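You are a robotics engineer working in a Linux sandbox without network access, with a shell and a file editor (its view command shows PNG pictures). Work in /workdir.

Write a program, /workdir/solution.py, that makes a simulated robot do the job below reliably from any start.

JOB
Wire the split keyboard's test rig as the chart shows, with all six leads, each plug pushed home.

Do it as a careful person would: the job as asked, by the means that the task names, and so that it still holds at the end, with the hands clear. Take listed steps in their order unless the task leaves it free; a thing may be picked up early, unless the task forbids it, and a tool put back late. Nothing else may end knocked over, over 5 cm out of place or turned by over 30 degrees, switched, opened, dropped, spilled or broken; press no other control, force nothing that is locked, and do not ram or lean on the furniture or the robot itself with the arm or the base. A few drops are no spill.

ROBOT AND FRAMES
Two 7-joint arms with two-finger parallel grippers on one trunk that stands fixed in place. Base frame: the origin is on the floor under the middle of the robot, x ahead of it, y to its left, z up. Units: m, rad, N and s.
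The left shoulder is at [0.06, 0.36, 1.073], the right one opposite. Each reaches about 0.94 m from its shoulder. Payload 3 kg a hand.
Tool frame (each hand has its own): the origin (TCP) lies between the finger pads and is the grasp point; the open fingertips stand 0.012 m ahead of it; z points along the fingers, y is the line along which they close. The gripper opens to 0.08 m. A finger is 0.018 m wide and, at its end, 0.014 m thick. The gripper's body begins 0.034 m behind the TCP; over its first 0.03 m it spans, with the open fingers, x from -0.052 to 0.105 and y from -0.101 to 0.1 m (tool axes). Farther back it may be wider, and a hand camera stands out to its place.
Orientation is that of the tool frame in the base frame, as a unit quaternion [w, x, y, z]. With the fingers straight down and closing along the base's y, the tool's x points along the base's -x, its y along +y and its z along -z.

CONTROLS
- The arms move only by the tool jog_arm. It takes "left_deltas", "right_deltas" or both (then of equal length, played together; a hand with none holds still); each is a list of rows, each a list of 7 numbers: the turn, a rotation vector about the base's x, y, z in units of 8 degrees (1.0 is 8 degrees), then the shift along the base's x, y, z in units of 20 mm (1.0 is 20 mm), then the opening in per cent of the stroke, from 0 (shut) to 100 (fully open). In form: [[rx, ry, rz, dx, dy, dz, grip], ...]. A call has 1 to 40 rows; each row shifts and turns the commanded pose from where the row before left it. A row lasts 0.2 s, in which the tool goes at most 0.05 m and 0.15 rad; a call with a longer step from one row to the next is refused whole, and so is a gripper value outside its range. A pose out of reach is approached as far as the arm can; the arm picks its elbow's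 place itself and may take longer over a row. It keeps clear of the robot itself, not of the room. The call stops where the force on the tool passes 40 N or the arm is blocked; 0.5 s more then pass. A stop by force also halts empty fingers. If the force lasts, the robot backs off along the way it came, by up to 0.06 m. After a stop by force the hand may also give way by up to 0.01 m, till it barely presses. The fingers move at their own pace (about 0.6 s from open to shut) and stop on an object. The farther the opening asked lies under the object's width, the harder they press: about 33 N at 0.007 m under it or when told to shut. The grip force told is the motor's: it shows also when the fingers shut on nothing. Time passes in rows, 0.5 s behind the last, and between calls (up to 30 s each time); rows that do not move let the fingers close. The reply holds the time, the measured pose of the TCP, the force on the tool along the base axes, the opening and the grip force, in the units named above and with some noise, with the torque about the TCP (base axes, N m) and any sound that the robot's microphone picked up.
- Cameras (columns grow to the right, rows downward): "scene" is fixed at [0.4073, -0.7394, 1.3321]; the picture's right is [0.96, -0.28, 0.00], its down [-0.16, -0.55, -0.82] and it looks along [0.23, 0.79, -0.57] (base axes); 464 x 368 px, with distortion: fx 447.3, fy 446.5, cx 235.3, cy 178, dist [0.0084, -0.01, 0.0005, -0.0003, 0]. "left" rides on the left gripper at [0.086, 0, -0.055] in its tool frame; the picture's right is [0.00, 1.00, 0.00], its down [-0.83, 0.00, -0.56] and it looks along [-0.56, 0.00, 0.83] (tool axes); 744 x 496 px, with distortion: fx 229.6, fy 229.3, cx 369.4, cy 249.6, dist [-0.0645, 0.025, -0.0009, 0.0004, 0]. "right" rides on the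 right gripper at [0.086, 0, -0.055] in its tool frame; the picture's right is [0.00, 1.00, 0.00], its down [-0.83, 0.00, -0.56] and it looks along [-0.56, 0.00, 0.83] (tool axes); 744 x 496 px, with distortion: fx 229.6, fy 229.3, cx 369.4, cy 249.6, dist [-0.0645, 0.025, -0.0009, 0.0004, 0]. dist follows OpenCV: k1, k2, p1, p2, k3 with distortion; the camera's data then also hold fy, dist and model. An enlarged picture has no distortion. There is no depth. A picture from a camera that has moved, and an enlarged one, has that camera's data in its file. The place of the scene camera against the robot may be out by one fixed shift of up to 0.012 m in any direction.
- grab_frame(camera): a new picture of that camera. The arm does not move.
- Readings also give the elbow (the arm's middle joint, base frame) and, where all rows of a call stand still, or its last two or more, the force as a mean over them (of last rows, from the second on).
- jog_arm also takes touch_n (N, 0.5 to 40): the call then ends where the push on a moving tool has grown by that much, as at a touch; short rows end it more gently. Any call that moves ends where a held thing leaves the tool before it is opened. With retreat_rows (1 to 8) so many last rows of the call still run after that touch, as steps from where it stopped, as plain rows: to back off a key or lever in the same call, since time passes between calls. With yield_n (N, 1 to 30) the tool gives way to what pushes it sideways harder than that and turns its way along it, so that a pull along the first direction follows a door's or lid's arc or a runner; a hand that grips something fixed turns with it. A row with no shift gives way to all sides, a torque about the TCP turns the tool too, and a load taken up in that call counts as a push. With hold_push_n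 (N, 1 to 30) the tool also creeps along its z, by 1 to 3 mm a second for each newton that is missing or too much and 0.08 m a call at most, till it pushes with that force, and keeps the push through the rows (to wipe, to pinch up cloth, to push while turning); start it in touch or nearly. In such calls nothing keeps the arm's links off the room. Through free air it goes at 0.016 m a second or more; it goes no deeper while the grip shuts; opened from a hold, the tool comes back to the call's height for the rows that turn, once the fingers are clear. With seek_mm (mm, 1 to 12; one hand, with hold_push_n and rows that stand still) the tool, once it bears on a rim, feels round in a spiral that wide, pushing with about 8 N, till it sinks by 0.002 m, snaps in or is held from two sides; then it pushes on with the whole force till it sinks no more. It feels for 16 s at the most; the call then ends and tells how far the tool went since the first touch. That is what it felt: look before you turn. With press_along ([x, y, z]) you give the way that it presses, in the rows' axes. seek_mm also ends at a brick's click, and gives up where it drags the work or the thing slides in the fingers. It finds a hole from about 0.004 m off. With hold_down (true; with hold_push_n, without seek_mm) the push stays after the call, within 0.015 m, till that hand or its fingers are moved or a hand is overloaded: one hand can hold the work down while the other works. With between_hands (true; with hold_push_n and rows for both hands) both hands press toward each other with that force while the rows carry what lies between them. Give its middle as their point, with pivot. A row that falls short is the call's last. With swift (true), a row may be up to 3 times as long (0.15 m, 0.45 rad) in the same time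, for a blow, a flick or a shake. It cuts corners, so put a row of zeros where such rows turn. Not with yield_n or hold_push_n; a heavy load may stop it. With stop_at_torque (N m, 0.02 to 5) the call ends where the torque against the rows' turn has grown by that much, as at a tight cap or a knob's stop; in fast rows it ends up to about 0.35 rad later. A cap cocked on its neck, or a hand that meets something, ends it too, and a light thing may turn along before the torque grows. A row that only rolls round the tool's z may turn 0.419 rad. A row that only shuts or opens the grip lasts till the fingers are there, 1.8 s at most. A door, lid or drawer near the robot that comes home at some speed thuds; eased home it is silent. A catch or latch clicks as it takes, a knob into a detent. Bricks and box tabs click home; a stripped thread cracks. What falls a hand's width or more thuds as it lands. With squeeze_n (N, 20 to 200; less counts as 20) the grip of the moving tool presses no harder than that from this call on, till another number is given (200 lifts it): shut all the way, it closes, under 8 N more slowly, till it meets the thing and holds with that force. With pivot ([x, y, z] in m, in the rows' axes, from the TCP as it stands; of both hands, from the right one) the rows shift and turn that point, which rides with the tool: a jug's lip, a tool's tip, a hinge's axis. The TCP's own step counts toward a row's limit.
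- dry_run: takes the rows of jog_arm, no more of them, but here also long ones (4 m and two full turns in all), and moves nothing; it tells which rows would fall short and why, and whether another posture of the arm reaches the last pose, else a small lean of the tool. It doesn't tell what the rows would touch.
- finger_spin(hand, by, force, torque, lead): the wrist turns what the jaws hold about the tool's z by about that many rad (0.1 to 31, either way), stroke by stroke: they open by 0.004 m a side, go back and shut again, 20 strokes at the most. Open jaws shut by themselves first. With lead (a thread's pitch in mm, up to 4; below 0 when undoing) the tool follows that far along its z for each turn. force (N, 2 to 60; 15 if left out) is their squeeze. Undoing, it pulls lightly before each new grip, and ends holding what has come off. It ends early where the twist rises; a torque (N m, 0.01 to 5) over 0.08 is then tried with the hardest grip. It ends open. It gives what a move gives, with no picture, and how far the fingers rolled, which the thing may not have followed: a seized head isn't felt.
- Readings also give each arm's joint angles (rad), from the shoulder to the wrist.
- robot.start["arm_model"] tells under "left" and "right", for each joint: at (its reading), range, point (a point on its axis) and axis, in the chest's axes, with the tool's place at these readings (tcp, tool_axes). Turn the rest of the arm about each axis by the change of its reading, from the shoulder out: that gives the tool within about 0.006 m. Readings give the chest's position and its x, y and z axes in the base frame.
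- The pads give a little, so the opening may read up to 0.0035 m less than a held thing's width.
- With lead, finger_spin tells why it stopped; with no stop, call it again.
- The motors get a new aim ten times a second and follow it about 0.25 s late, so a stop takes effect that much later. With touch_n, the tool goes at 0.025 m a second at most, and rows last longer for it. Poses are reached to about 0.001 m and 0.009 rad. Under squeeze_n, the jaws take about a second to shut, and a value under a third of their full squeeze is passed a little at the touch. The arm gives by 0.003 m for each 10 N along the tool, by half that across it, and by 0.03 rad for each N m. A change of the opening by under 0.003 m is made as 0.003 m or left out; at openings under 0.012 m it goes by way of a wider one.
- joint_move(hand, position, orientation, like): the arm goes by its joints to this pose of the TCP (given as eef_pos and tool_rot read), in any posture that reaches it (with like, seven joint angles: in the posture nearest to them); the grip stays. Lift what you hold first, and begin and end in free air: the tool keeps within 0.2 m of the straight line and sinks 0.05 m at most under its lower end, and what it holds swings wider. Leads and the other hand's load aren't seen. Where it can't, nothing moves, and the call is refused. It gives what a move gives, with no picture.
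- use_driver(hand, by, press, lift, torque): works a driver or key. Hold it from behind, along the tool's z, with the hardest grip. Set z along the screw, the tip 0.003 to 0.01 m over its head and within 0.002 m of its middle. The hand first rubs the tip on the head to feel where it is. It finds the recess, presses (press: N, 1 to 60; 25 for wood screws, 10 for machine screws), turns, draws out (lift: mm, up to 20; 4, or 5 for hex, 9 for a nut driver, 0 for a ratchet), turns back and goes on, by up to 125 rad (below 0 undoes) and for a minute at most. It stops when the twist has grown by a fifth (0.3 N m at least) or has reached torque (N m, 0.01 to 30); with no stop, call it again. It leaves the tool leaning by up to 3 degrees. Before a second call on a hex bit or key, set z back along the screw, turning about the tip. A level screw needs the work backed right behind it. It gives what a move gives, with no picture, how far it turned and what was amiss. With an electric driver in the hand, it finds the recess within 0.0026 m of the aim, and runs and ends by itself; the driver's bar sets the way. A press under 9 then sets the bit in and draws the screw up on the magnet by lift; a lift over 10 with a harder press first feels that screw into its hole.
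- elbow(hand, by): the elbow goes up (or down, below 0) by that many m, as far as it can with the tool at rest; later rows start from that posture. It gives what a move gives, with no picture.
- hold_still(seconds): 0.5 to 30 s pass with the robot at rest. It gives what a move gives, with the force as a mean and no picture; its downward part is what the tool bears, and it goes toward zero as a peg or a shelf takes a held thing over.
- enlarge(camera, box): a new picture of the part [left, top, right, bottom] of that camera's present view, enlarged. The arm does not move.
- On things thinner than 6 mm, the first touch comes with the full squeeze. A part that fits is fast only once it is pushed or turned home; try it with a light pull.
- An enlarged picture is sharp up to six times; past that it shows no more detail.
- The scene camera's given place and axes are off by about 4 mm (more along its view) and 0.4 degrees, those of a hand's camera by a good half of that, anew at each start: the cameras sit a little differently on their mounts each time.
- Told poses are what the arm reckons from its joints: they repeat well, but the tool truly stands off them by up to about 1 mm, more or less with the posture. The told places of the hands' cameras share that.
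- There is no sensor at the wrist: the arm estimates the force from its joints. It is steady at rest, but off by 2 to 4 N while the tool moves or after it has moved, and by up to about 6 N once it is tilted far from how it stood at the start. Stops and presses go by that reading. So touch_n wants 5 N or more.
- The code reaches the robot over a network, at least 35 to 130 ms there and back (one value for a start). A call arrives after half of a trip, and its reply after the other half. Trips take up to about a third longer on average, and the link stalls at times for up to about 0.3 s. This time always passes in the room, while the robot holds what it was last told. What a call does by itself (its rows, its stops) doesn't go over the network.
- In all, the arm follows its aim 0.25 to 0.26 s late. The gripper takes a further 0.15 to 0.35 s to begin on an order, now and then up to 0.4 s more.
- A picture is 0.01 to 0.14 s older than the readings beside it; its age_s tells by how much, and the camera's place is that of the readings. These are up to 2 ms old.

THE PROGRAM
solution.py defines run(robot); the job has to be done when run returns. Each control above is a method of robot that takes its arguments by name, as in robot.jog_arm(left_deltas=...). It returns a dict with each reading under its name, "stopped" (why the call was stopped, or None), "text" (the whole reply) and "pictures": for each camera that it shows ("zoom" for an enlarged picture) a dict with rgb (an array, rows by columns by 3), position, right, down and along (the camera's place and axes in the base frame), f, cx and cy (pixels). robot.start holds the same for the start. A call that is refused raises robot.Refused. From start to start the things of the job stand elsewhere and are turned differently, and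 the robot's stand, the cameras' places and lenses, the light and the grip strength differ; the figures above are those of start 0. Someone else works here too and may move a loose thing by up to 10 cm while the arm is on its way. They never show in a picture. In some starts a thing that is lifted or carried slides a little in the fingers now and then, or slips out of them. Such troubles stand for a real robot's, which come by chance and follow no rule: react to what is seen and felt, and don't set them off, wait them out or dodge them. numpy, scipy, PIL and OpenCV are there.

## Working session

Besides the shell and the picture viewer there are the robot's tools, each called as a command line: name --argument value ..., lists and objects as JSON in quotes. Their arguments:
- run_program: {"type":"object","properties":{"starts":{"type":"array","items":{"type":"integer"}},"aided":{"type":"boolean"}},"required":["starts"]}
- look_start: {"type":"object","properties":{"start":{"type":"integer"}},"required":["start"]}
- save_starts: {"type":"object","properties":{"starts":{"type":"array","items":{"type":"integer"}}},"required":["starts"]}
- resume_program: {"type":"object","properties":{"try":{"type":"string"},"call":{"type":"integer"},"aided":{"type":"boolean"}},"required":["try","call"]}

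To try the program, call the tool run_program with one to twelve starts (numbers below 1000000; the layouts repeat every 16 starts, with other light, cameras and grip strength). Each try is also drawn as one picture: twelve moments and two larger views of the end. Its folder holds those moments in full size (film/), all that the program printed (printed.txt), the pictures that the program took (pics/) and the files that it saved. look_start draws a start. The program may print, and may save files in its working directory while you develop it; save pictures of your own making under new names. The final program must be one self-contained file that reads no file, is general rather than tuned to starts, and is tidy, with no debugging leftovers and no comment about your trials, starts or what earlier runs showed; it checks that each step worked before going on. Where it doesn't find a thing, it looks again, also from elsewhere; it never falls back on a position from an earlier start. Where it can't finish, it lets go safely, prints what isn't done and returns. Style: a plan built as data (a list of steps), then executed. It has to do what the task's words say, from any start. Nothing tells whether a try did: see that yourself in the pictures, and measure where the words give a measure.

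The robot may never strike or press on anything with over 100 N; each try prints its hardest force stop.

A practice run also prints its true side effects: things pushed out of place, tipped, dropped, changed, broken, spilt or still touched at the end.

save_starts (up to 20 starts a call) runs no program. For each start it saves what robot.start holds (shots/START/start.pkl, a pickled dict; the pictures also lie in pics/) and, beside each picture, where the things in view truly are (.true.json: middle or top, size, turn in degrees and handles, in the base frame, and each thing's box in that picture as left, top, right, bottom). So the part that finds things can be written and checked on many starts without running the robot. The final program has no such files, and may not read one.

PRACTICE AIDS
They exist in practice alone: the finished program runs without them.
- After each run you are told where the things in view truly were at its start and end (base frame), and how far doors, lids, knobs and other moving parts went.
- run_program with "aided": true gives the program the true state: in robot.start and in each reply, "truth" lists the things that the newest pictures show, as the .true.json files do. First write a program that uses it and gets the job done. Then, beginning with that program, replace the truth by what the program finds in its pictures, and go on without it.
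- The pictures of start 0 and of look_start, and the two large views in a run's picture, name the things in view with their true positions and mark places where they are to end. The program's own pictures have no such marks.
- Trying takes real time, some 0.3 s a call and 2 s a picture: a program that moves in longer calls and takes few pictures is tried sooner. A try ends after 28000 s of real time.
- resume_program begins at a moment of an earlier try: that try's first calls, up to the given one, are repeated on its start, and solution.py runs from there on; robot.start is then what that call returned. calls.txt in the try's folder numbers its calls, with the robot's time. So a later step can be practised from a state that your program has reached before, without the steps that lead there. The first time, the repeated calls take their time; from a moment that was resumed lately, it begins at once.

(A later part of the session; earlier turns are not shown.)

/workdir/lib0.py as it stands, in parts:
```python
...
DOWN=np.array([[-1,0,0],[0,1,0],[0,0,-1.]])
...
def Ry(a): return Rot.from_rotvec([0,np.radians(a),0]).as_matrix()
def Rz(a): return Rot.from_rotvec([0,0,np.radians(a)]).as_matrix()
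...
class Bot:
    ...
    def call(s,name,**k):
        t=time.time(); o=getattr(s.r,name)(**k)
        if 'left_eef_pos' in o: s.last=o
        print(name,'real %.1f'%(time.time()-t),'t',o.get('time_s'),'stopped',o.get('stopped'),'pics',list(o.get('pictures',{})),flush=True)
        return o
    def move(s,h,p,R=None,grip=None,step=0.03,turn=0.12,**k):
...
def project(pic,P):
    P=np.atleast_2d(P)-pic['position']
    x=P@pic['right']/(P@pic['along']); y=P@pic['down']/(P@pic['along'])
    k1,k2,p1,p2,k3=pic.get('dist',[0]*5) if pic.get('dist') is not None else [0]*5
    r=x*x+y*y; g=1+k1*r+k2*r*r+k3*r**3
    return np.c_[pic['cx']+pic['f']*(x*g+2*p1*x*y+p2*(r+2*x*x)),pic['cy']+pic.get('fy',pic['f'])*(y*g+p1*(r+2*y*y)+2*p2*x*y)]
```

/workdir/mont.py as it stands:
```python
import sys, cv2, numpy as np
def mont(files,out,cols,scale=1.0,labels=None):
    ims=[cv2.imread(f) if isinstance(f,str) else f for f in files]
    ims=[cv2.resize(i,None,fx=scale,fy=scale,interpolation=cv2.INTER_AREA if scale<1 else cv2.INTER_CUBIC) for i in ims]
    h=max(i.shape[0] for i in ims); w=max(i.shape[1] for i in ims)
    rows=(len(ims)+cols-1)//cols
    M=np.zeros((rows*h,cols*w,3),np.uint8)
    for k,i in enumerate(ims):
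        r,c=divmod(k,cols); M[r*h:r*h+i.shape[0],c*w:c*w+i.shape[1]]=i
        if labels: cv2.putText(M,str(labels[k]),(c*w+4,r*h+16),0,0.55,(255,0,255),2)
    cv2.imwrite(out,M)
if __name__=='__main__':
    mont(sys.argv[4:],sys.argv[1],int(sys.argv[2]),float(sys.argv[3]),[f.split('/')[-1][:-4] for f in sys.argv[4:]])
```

View /workdir/view/a.png

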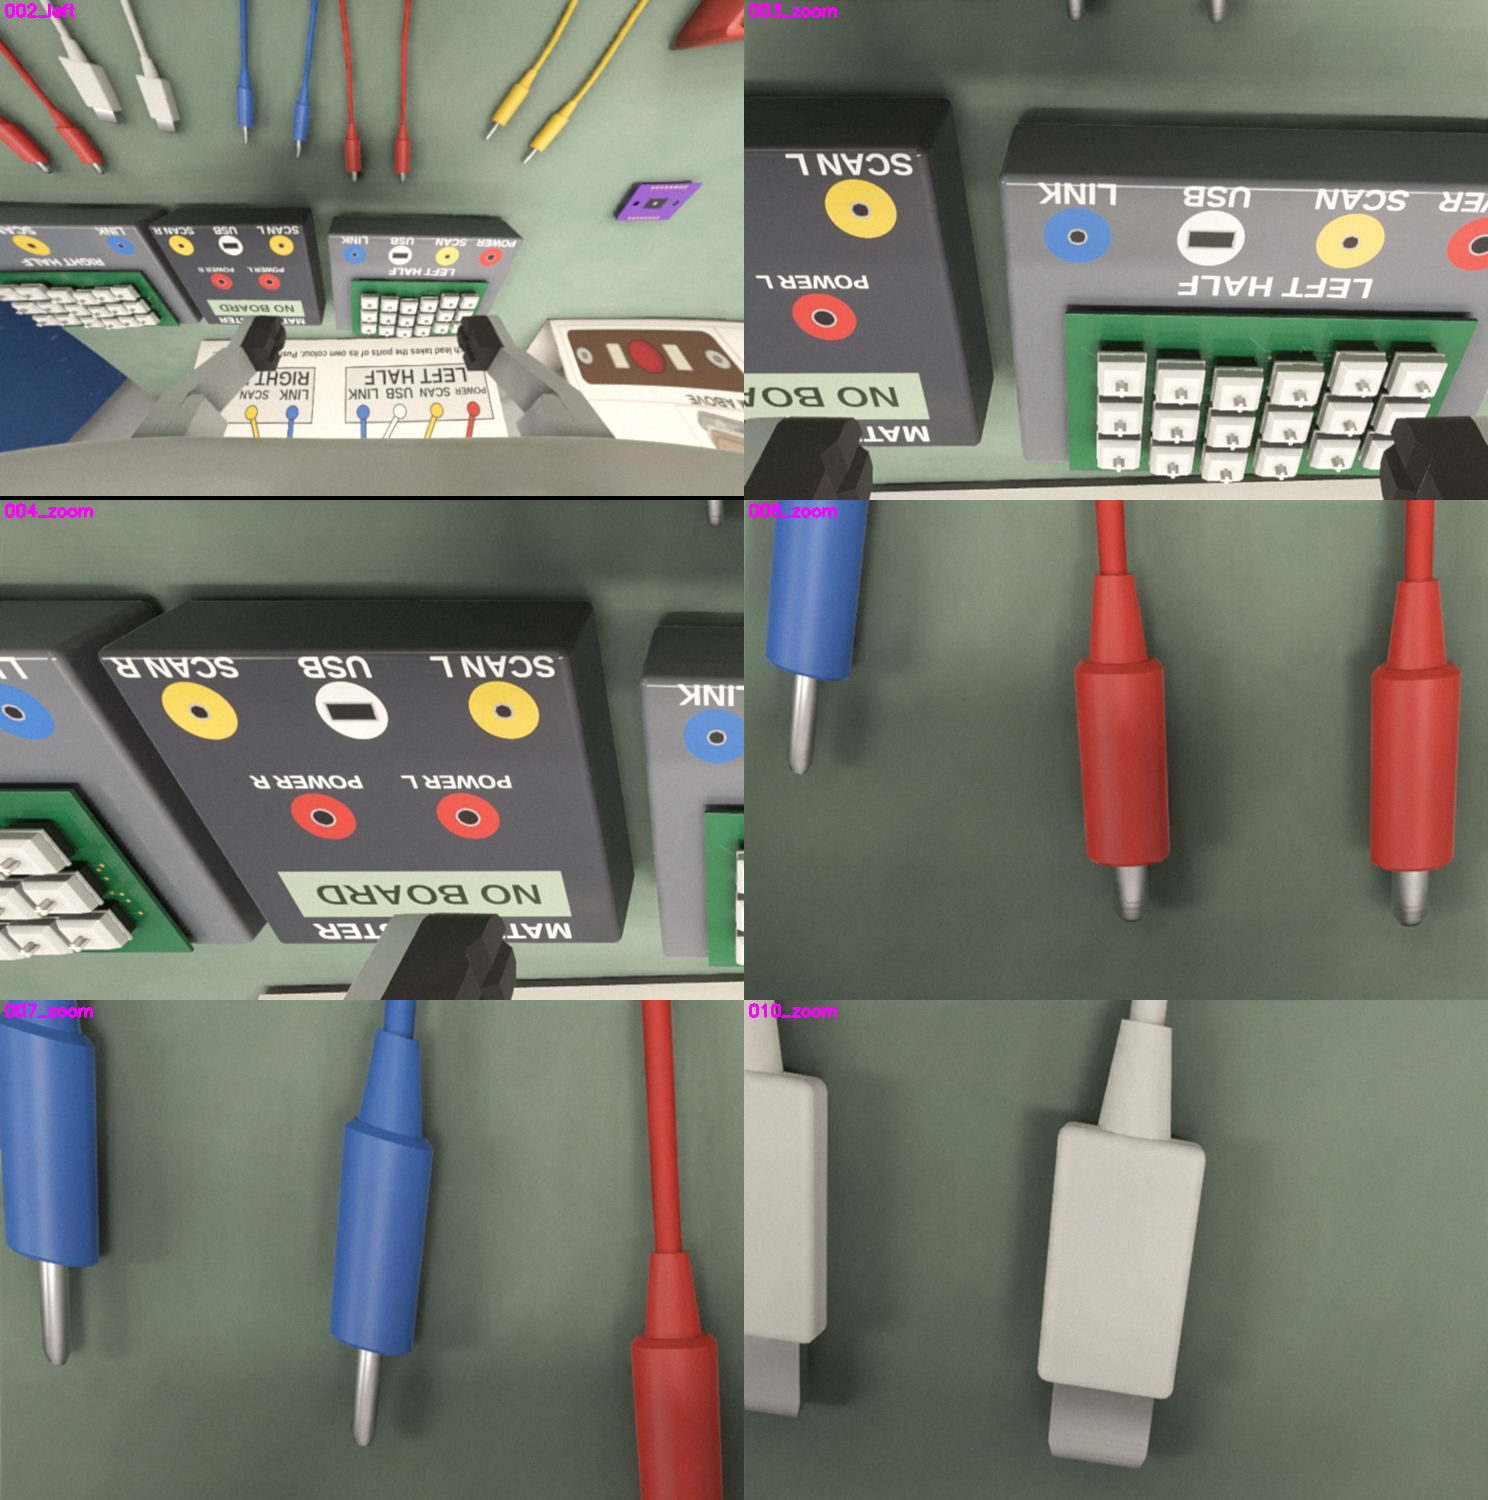

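View /workdir/view/b.png

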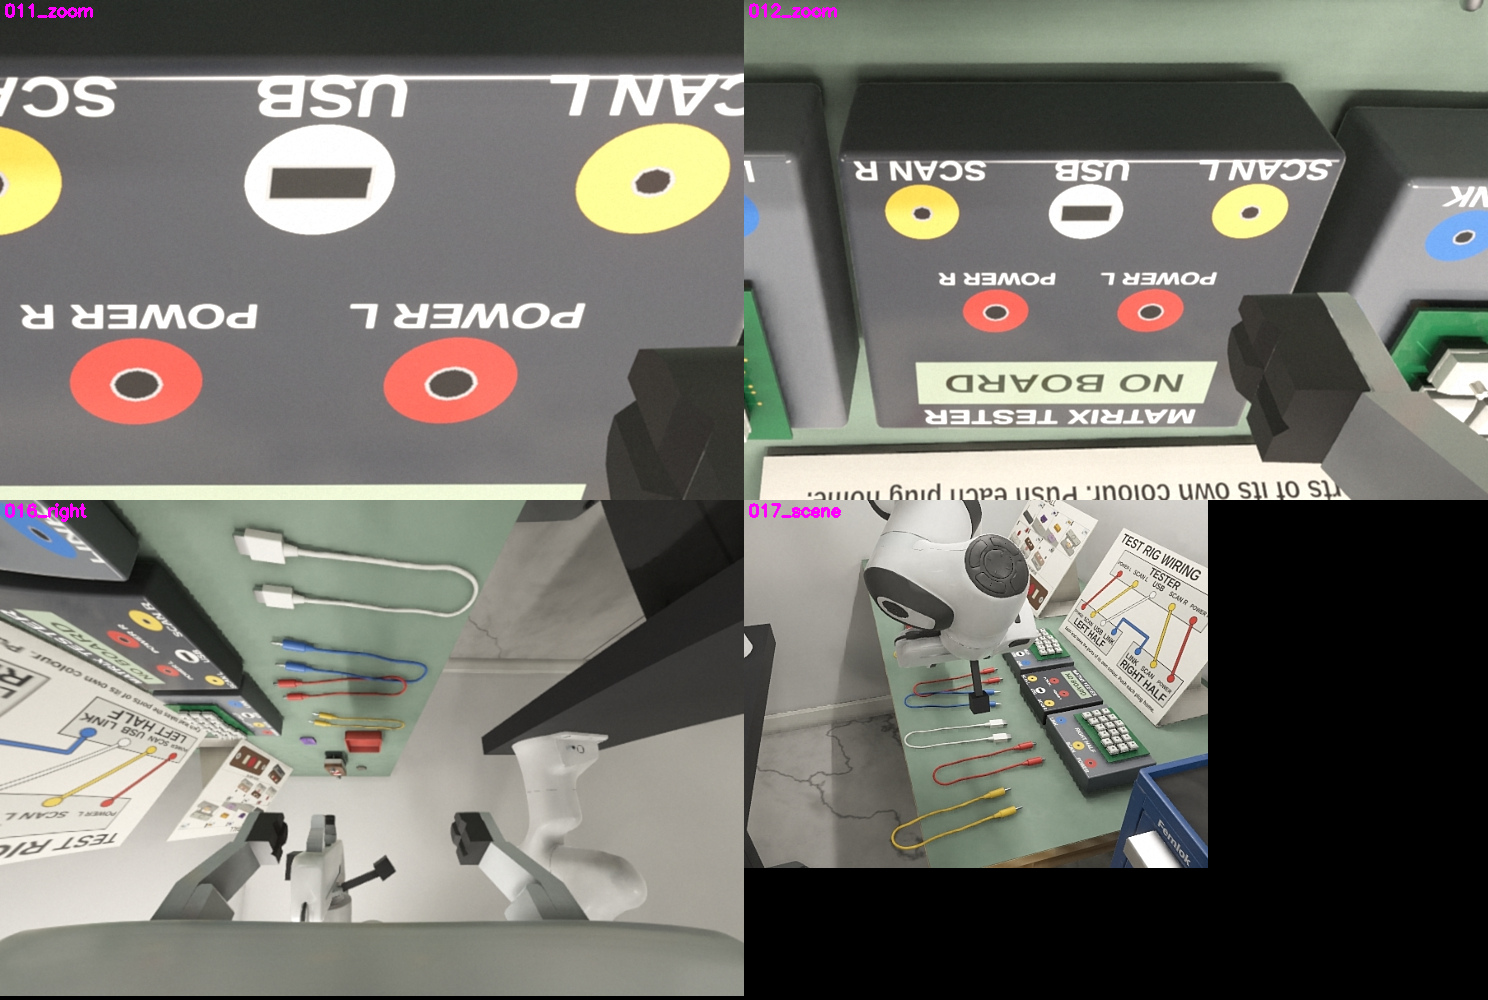

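```bash
cd /workdir; cat lib0.py > solution.py; cat >> solution.py <<'E'
def run(robot):
    b=Bot(robot)
    def zoom(cam,pic,P,w,h=None):
        u,v=project(pic,P)[0]; h=h or w*2/3
        u=np.clip(u,w/2,744-w/2); v=np.clip(v,h/2,496-h/2)
        o=b.call('enlarge',camera=cam,box=[int(u-w/2),int(v-h/2),int(u+w/2),int(v+h/2)])
    # left hand pointing down, right camera looks level at its side
    o=b.move('left',[0.55,0.20,1.05],DOWN,grip=15)
    R=Rz(90)@Ry(-56)@DOWN
    cam=np.array([0.55,-0.15,1.10])
    o=b.move('right',cam-R@np.array([0.086,0,-0.055]),R)
    o=b.call('grab_frame',camera='right'); pic=o['pictures']['right']
    zoom('right',pic,[0.55,0.2,1.13],240)
    zoom('right',pic,[0.55,0.2,1.07],124)
    o=b.move('left',[0.55,0.20,1.05],Rz(-90)@DOWN)
    zoom('right',pic,[0.55,0.2,1.13],240)
    zoom('right',pic,[0.55,0.2,1.07],124)
    o=b.call('grab_frame',camera='left'); pic=o['pictures']['left']
    zoom('left',pic,[0.55,0.2,1.05],124)
    o=b.move('right',[0.5,-0.25,1.05],DOWN)
    o=b.move('left',[0.55,0.20,1.05],DOWN,grip=100)
    for p in ([0.74,0.10,0.87],[0.74,-0.04,0.87],[0.68,0.03,0.87]):
        o=b.move('left',p,DOWN)
        b.call('hold_still',seconds=0.5)
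        o=b.call('grab_frame',camera='left'); pic=o['pictures']['left']
        zoom('left',pic,[0.77,0.085,0.775],248)
        zoom('left',pic,[0.77,-0.05,0.775],248)
    o=b.move('left',[0.55,0.20,1.0],DOWN)
    for p in ([0.74,-0.2,0.87],[0.68,-0.13,0.87]):
        o=b.move('right',p,DOWN)
        b.call('hold_still',seconds=0.5)
        o=b.call('grab_frame',camera='right'); pic=o['pictures']['right']
        zoom('right',pic,[0.77,-0.19,0.775],248)
        zoom('right',pic,[0.77,-0.05,0.775],248)
E
```

```text
(no output)
```

run_program --starts '[0]'

```text
start 0: the program ran to its end; ended at 34 s after 38 calls; force stops 0; side effects: none; picture: runs/003_start0/film.png
truly, at the start (base frame, m): yellow scan lead middle [0.548, 0.215, 0.743]; yellow plug middle [0.659, 0.203, 0.745], turned -116.0 degrees; yellow plug middle [0.64, 0.165, 0.745], turned -116.0 degrees; red power lead middle [0.57, 0.063, 0.744]; red plug middle [0.675, 0.088, 0.746], turned -87.0 degrees; red plug middle [0.674, 0.047, 0.746], turned -89.0 degrees; blue link lead middle [0.543, 0.015, 0.743]; blue plug middle [0.652, 0.008, 0.745], turned -105.0 degrees; blue plug middle [0.641, -0.033, 0.745], turned -105.0 degrees; white usb lead middle [0.527, -0.102, 0.742]; white plug middle [0.633, -0.096, 0.744], turned -98.0 degrees; white plug middle [0.627, -0.138, 0.744], turned -98.0 degrees; red power lead middle [0.561, -0.196, 0.743]; red plug middle [0.665, -0.174, 0.746], turned -89.0 degrees; red plug middle [0.666, -0.216, 0.746], turned -89.0 degrees; yellow scan lead middle [0.476, -0.297, 0.742]
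truly, at the end (base frame, m): yellow scan lead middle [0.548, 0.215, 0.743]; yellow plug middle [0.659, 0.203, 0.745], turned -116.0 degrees; yellow plug middle [0.64, 0.165, 0.745], turned -116.0 degrees; red power lead middle [0.57, 0.063, 0.744]; red plug middle [0.675, 0.088, 0.746], turned -87.0 degrees; red plug middle [0.674, 0.047, 0.746], turned -89.0 degrees; blue link lead middle [0.543, 0.015, 0.743]; blue plug middle [0.652, 0.008, 0.745], turned -105.0 degrees; blue plug middle [0.641, -0.033, 0.745], turned -105.0 degrees; white usb lead middle [0.527, -0.102, 0.742]; white plug middle [0.633, -0.096, 0.744], turned -98.0 degrees; white plug middle [0.627, -0.138, 0.744], turned -98.0 degrees; red power lead middle [0.561, -0.196, 0.743]; red plug middle [0.665, -0.174, 0.746], turned -89.0 degrees; red plug middle [0.666, -0.216, 0.746], turned -89.0 degrees; yellow scan lead middle [0.476, -0.297, 0.742]
 t None stopped None pics ['zoom']
jog_arm real 2.8 t 12.5 stopped None pics []
  at [ 0.4998 -0.2504  1.0506] err [-0.2 -0.4  0.6] 0.28 F [0.7, 0.4, 1.2] gap 0.08 q [0.176, -0.26, 0.066, 2.412, 0.017, 0.988, 0.232]
jog_arm real 3.8 t 16.0 stopped None pics []
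  at [0.5505 0.1999 1.0502] err [ 0.5 -0.1  0.2] 0.47 F [0.0, -0.9, 0.9] gap 0.08 q [0.269, -0.068, 0.047, 2.206, 0.002, 1.011, 0.318]
jog_arm real 2.4 t 18.5 stopped None pics []
  at [0.7385 0.0997 0.8696] err [-1.5 -0.3 -0.4] 0.23 F [-0.3, 0.8, 1.7] gap 0.08 q [0.326, 0.785, 0.054, 1.422, -0.051, 0.937, 0.394]
hold_still real 1.5 t 19.6 stopped None pics []
grab_frame real 1.4 t None stopped None pics ['left']
enlarge real 0.9 t None stopped None pics ['zoom']
enlarge real 0.8 t None stopped None pics ['zoom']
jog_arm real 1.4 t 21.3 stopped None pics []
  at [ 0.7401 -0.0402  0.8706] err [ 0.1 -0.2  0.6] 0.38 F [0.1, 0.0, 0.6] gap 0.08 q [0.499, 1.066, 0.065, 0.913, -0.066, 1.166, 0.559]
hold_still real 0.8 t 22.4 stopped None pics []
grab_frame real 1.2 t None stopped None pics ['left']
enlarge real 0.9 t None stopped None pics ['zoom']
enlarge real 0.8 t None stopped None pics ['zoom']
jog_arm real 1.2 t 23.9 stopped None pics []
  at [0.6798 0.0308 0.8694] err [-0.2  0.8 -0.6] 0.47 F [0.6, -0.8, 2.2] gap 0.08 q [0.428, 0.702, 0.073, 1.574, -0.052, 0.862, 0.517]
hold_still real 1.4 t 24.9 stopped None pics []
grab_frame real 1.2 t None stopped None pics ['left']
enlarge real 0.8 t None stopped None pics ['zoom']
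enlarge real 0.8 t None stopped None pics ['zoom']
jog_arm real 2.3 t 27.7 stopped None pics []
  at [0.5498 0.1998 0.9999] err [-0.2 -0.2 -0.1] 0.0 F [-0.8, -0.7, 0.7] gap 0.08 q [0.276, -0.009, 0.04, 2.274, 0.0, 0.874, 0.318]
jog_arm real 2.3 t 30.4 stopped None pics []
  at [ 0.7397 -0.2001  0.8702] err [-0.3 -0.1  0.2] 0.26 F [-0.6, -1.0, 1.0] gap 0.08 q [0.187, 0.693, 0.054, 1.587, -0.047, 0.866, 0.262]
hold_still real 1.5 t 31.5 stopped None pics []
grab_frame real 1.2 t None stopped None pics ['right']
enlarge real 1.0 t None stopped None pics ['zoom']
enlarge real 0.8 t None stopped None pics ['zoom']
jog_arm real 1.5 t 33.0 stopped None pics []
  at [ 0.6806 -0.13    0.8705] err [0.6 0.  0.5] 0.26 F [0.4, -0.1, 0.5] gap 0.08 q [0.286, 0.588, 0.077, 1.77, -0.059, 0.785, 0.387]
hold_still real 0.9 t 34.1 stopped None pics []
grab_frame real 1.2 t None stopped None pics ['right']
enlarge real 0.8 t None stopped None pics ['zoom']
enlarge real 0.9 t None stopped None pics ['zoom']
```

```bash
cd /workdir; P=runs/003_start0/pics; ls $P | grep png | tr '\n' ' '; python3 mont.py view/a.png 2 1 $(ls $P/00[1-9]*zoom.png $P/01[01]*zoom.png $P/009_left.png | head -6)
```

```text
000_left.png 000_right.png 000_scene.png 004_right.png 005_zoom.png 006_zoom.png 008_zoom.png 009_zoom.png 010_left.png 011_zoom.png 018_left.png 019_zoom.png 020_zoom.png 023_left.png 024_zoom.png 025_zoom.png 029_left.png 030_zoom.png 031_zoom.png 036_right.png 037_zoom.png 038_zoom.png 041_right.png 042_zoom.png 043_zoom.png ls: cannot access 'runs/003_start0/pics/009_left.png': No such file or directory
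```

View /workdir/view/a.png

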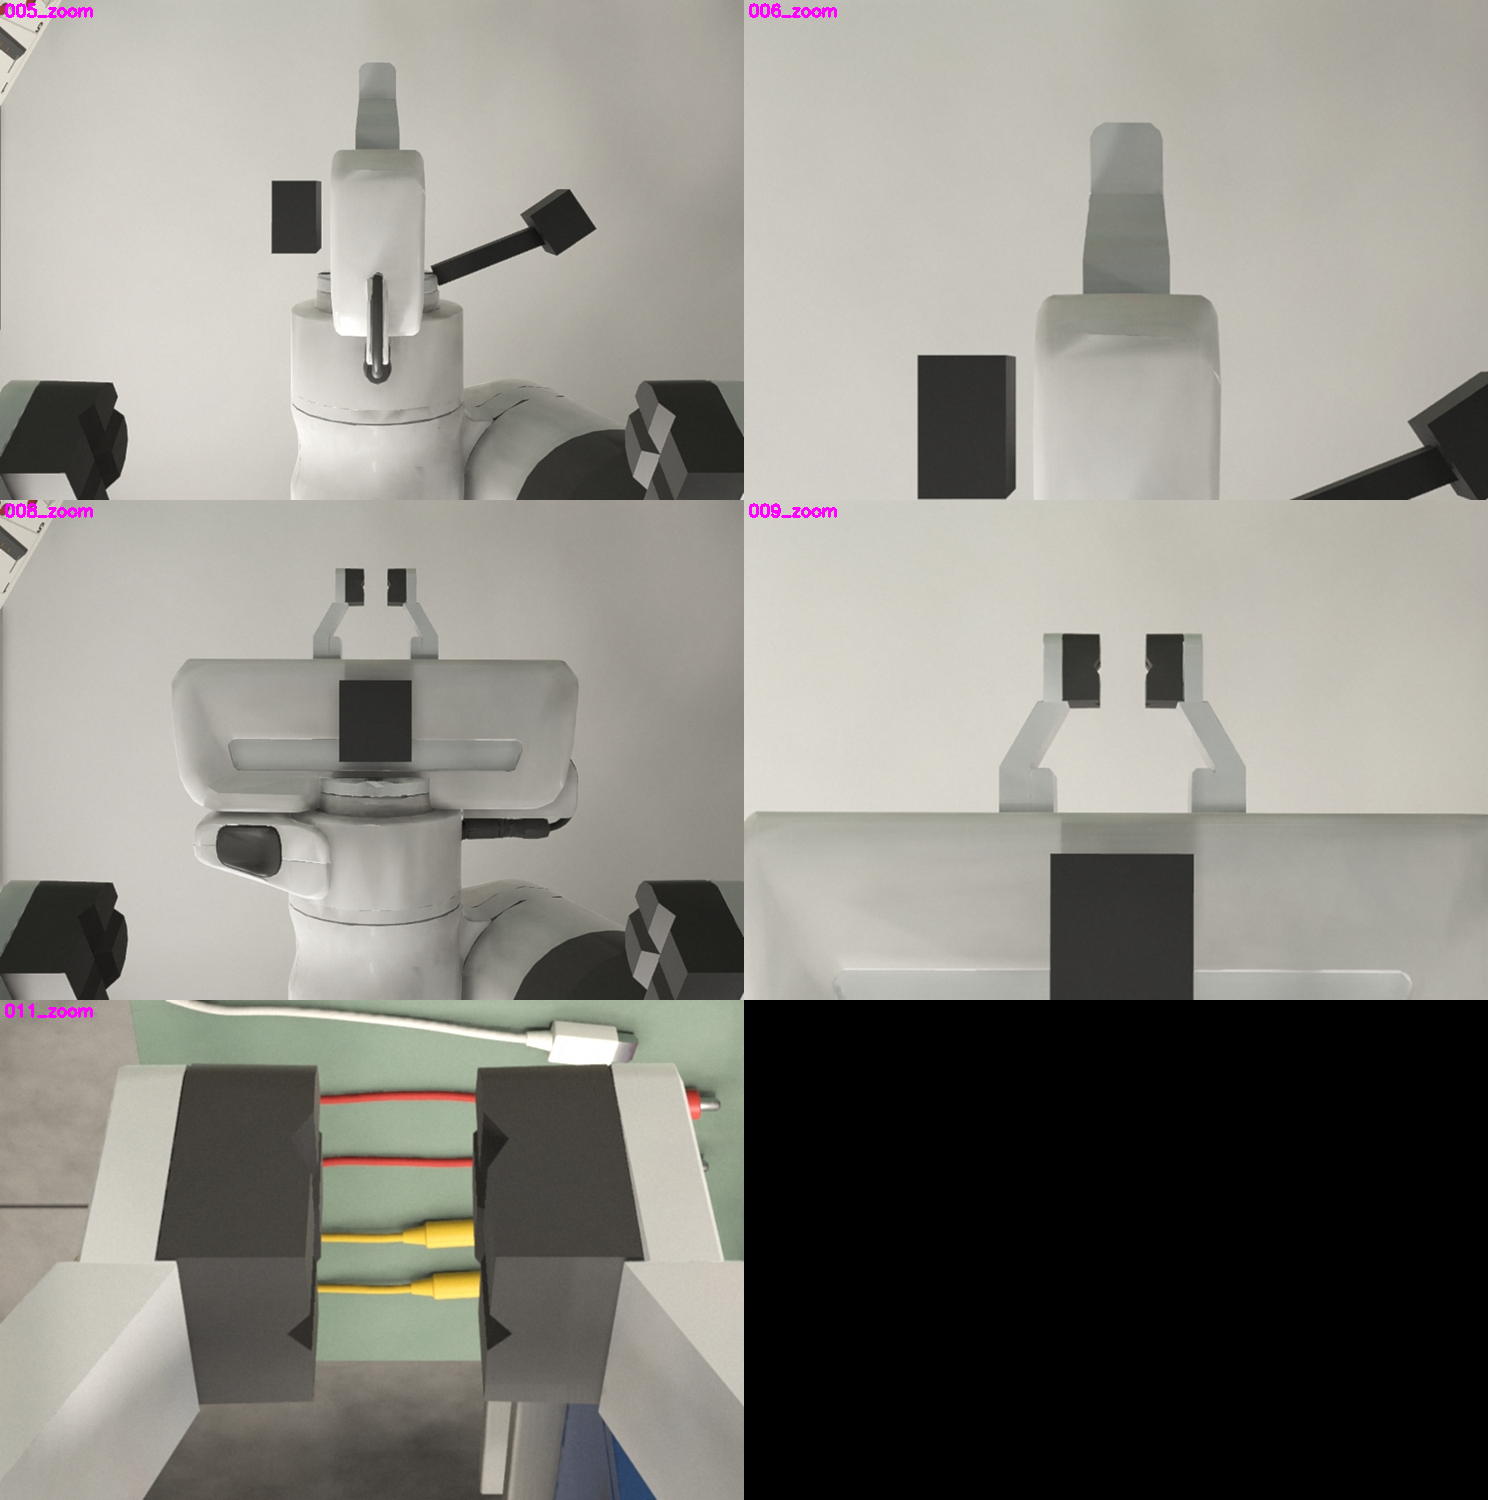

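```bash
cd /workdir; cat > dev.py <<'E'
import json, cv2, numpy as np
from lib0 import *
def load(f):
    f=f[:-4] if f.endswith('.png') else f
    d=json.load(open(f+'.json'))
    for k in ('position','right','down','along'): d[k]=np.array(d[k])
    d['rgb']=cv2.imread(f+'.png')[:,:,::-1].copy()
    return d
def rays(pic,uv):
    uv=np.atleast_2d(np.array(uv,float))
    K=np.array([[pic['f'],0,pic['cx']],[0,pic.get('fy',pic['f']),pic['cy']],[0,0,1]])
    n=cv2.undistortPointsIter(uv[:,None],K,np.array(pic.get('dist',[0.]*5),float),None,None,(3,30,1e-9))[:,0]
    d=n[:,:1]*pic['right']+n[:,1:]*pic['down']+pic['along']
    return d/np.linalg.norm(d,axis=1)[:,None]
def hit(pic,uv,val,ax=2):
    d=rays(pic,uv); return pic['position']+d*((val-pic['position'][ax])/d[:,ax])[:,None]
E
python3 -c "
from dev import *
P='runs/003_start0/pics/'
np.set_printoptions(precision=1,suppress=True)
p=load(P+'005_zoom')
T=np.array([0.55,0.2,1.05])
for n,uv,y in [('tip',(377,63),0.18),('box corner',(272,181),0.182),('box in',(316,181),.182),('box rear',(272,253),.182),('cam1',(567,189),0.188),('cam2',(596,229),0.188),('cam3',(530,208),.188),('cam4',(556,255),.188),('stalk',(432,266),.195),('stalk',(440,285),.195),('body',(335,150),.105),('body',(422,152),.105),('l7',(292,310),.2),('l7',(463,310),.2)]:
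    q=hit(p,uv,y,1)[0]-T; print(n,-q[0]*1000//1,-q[2]*1000//1)
p=load(P+'009_zoom')
for n,uv in [('tipL',(1044-744,134)),('padL',(1099-744,134)),('padrear',(1099-744,202)),('kneeL',(1000-744,266)),('base',(1000-744,312)),('groove',(1094-744,166)),('tipR',(1203-744,134))]:
    q=hit(p,uv,0.191,1)[0]-T; print(n,q*1000)
"
python3 mont.py view/a.png 2 1 runs/003_start0/pics/{019,020,024,025,037,043}_zoom.png
```

```text
tip 0.0 10.0
box corner -50.0 -47.0
box in -29.0 -46.0
box rear -50.0 -81.0
cam1 93.0 -50.0
cam2 107.0 -69.0
cam3 75.0 -59.0
cam4 88.0 -82.0
stalk 28.0 -88.0
stalk 32.0 -98.0
body -16.0 -36.0
body 16.0 -37.0
l7 -42.0 -111.0
l7 44.0 -111.0
tipL [19.8 -9.  -9.3]
padL [ 6.1 -9.  -9.3]
padrear [ 6.  -9.   7.7]
kneeL [30.7 -9.  23.8]
base [30.7 -9.  35.3]
groove [ 7.3 -9.  -1.3]
tipR [-20.   -9.   -9.4]
```

View /workdir/view/a.png

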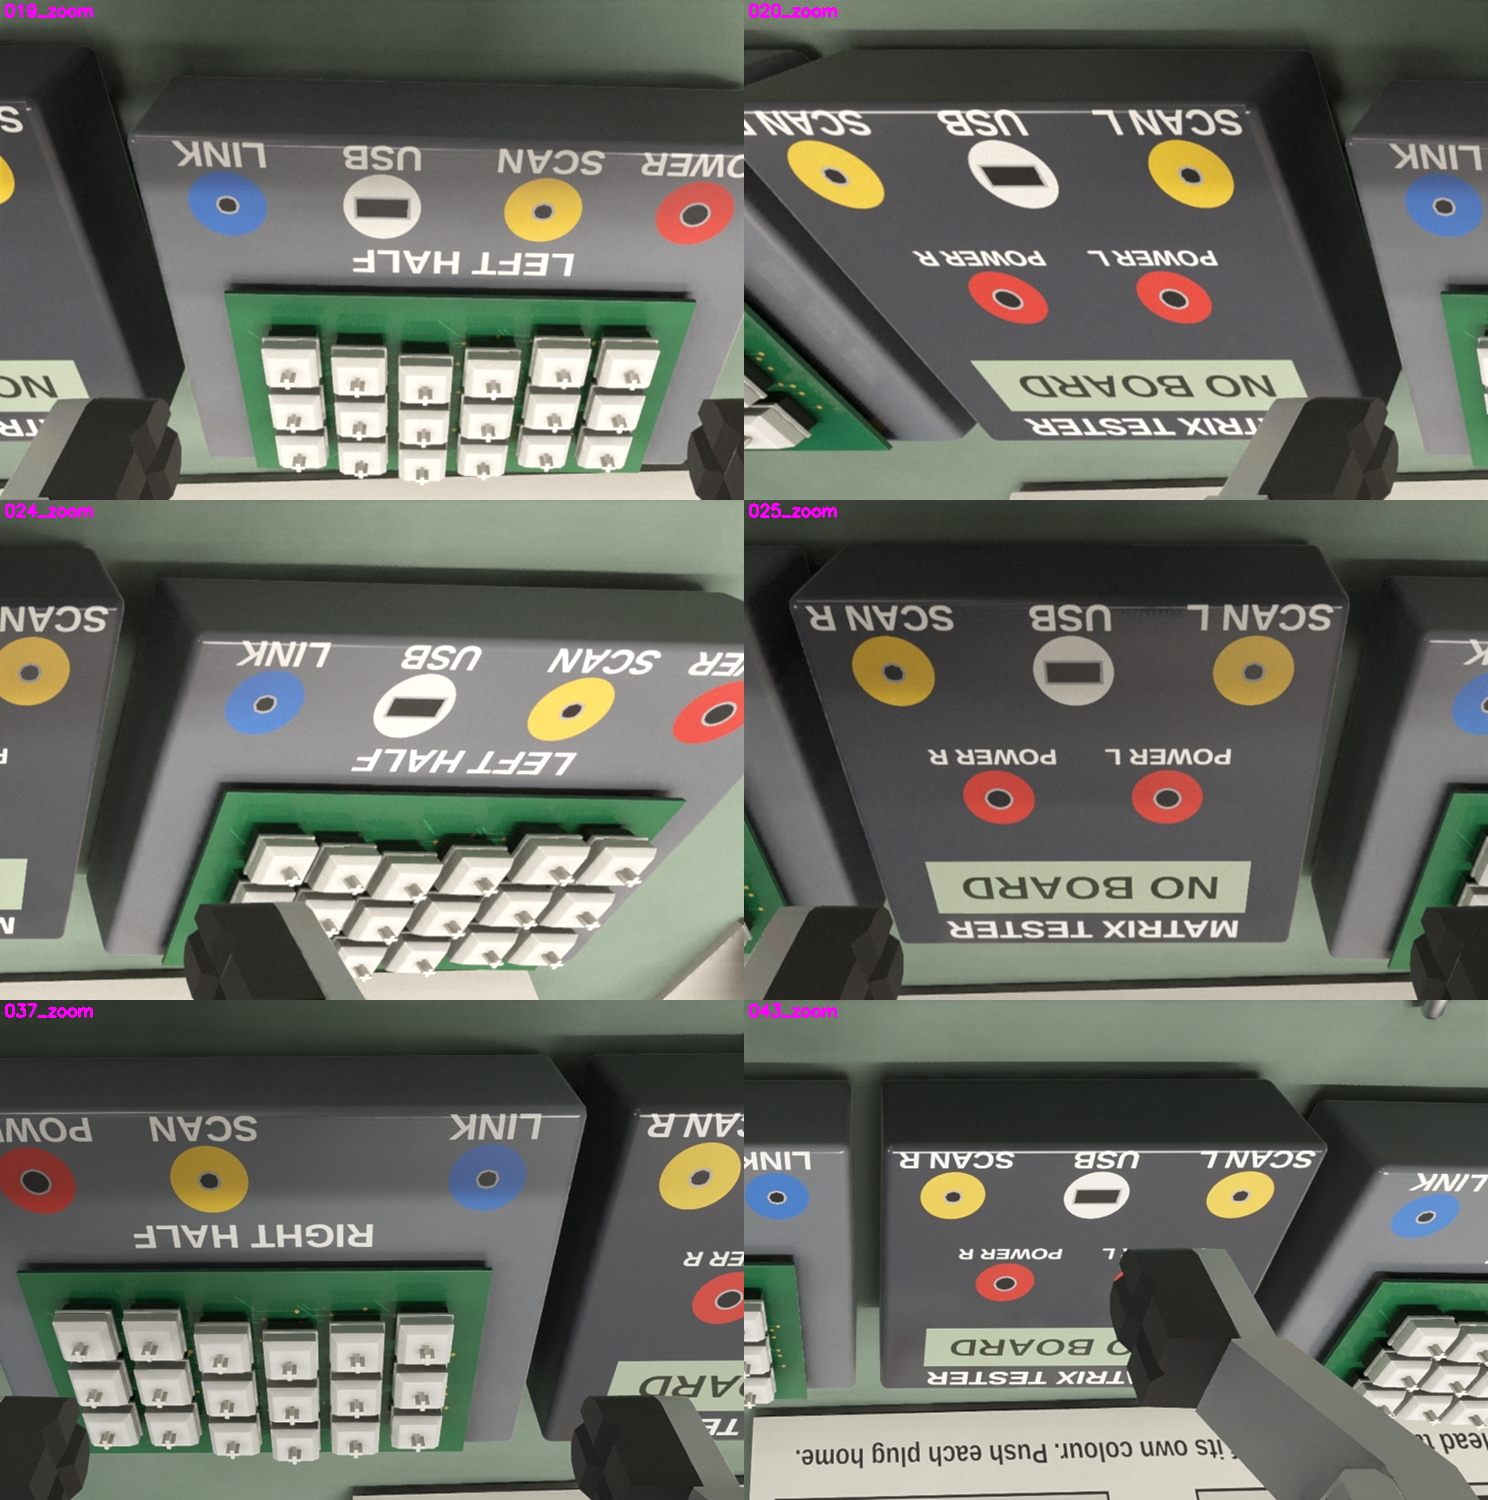

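```bash
cd /workdir; cat > tri.py <<'E'
from dev import *
import glob
np.set_printoptions(precision=4,suppress=True)
P='runs/003_start0/pics/'
def holes(p):
    g=p['rgb'].max(2).astype(np.float32)
    out=[]
    dark=(g<0.55*cv2.dilate(cv2.GaussianBlur(g,(0,0),1.5),np.ones((25,25)))).astype(np.uint8)
    n,l,st,c=cv2.connectedComponentsWithStats(dark)
    for i in range(1,n):
        if 150<st[i,4]<1800 and st[i,4]>0.6*st[i,2]*st[i,3]:
            m=(l==i).astype(np.uint8); ring=cv2.dilate(m,np.ones((21,21)))-cv2.dilate(m,np.ones((11,11)))
            v=p['rgb'][ring>0]
            if v.std(0).max()<22 and v.max(1).mean()>110: out.append((c[i],v.mean(0),m))
    return out
obs=[]
for k in (19,20,24,25,30,31,37,38,42,43):
    p=load(P+'%03d_zoom'%k)
    for c,col,m in holes(p):
        obs.append((k,p['position'],rays(p,c)[0],hit(p,c,0.775)[0],col,p,m))
used=set()
for i,o in enumerate(obs):
    if i in used: continue
    g=[j for j,q in enumerate(obs) if np.linalg.norm(q[3]-o[3])<0.012]; used|=set(g)
    for arm,gg in (('L',[j for j in g if obs[j][0]<35]),('R',[j for j in g if obs[j][0]>35])):
        if len({tuple(obs[j][1].round(2)) for j in gg})<2: continue
        A=sum(np.eye(3)-np.outer(obs[j][2],obs[j][2]) for j in gg); b=sum((np.eye(3)-np.outer(obs[j][2],obs[j][2]))@obs[j][1] for j in gg)
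        X=np.linalg.solve(A,b); res=[np.linalg.norm(np.cross(X-obs[j][1],obs[j][2]))*1000 for j in gg]
        p,m=obs[gg[0]][5:7]; vv,uu=np.nonzero(m); W=hit(p,np.c_[uu,vv],X[2])
        print(arm,X,np.round(res,2),o[4].round(),'hole',np.ptp(W[:,:2],axis=0)*1000)
p=load(P+'025_zoom')
for n,uv in dict(fl=(1345-744,101),fr=(792-744,101),bl=(1290-744,440),br=(880-744,440),ringtop=(1253-744,137),ringbot=(1253-744,205),lcd1=(926-744,362),lcd2=(1245-744,412)).items(): print(n,hit(p,uv,0.772))
p=load(P+'019_zoom')
for n,uv in dict(fr=(133,140),br=(210,456),pcb=(226,293),pcb2=(694,301)).items(): print(n,hit(p,uv,0.768))
E
python3 tri.py
```

```text
L [0.7509 0.0475 0.7802] [0.08 0.08 0.17] [ 86. 124. 190.] hole [3.7726 4.2002]
L [0.753  0.1296 0.7802] [0.13 0.13] [232. 196.  83.] hole [4.1553 4.4807]
L [0.7541 0.1698 0.7799] [0.16 0.08 0.08] [225.  94.  84.] hole [6.1252 6.3165]
L [ 0.7414 -0.1055  0.7803] [0.12 0.12] [243. 209.  81.] hole [3.8843 4.3597]
L [ 0.7412 -0.0153  0.7801] [0.16 0.06 0.11] [227. 190.  58.] hole [4.1884 4.4623]
L [ 0.7834 -0.0362  0.78  ] [0.19 0.1  0.13] [235.  83.  71.] hole [5.8496 6.2346]
L [ 0.7834 -0.0844  0.7802] [0.14 0.14] [231.  82.  69.] hole [5.4576 6.2403]
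R [ 0.7874 -0.0839  0.7764] [0.31 0.32 0.32 0.31] [231.  82.  69.] hole [5.8762 6.1621]
R [ 0.7461 -0.2773  0.7772] [0.34 0.34] [134.  48.  41.] hole [6.0989 6.4807]
fl [[0.7256 0.0071 0.772 ]]
fr [[ 0.7256 -0.1296  0.772 ]]
bl [[0.8582 0.0092 0.772 ]]
br [[ 0.8579 -0.1378  0.772 ]]
ringtop [[ 0.7356 -0.0148  0.772 ]]
ringbot [[ 0.7566 -0.013   0.772 ]]
lcd1 [[ 0.818  -0.1139  0.772 ]]
lcd2 [[ 0.8428 -0.0082  0.772 ]]
fr [[0.7387 0.0217 0.768 ]]
br [[0.8748 0.0172 0.768 ]]
pcb [[0.7926 0.0372 0.768 ]]
pcb2 [[0.796  0.1829 0.768 ]]
```

```bash
cd /workdir; cat >> dev.py <<'E'
def ortho(pic,z,x0,x1,y0,y1,res):
    xs=np.arange(x1,x0,-res); ys=np.arange(y1,y0,-res)
    X,Y=np.meshgrid(xs,ys,indexing='ij')
    uv=project(pic,np.c_[X.ravel(),Y.ravel(),np.full(X.size,z)]).reshape(*X.shape,2).astype(np.float32)
    return cv2.remap(pic['rgb'],uv[...,0],uv[...,1],cv2.INTER_LINEAR)
def grid(im,x1,y1,res,step=0.1):
    im=im.copy()
    for x in np.arange(-1,1.2,step):
        r=int((x1-x)/res); cv2.line(im,(0,r),(12,r),(255,0,255)); cv2.putText(im,'%.2f'%x,(12,r+4),0,0.35,(255,0,255))
        c=int((y1-x)/res); cv2.line(im,(c,0),(c,12),(255,0,255)); cv2.putText(im,'%.2f'%x,(c-10,22),0,0.35,(255,0,255))
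    return im
E
python3 -c "
from dev import *
from mont import mont
ims=[grid(ortho(load(f'shots/{s}/pics/000_right'),0.76,0.35,1.0,-0.55,0.45,0.0021),1.0,0.45,0.0021)[:,:,::-1] for s in range(16)]
mont(ims,'view/a.png',4,1,list(range(16)))
"
```

```text
(no output)
```

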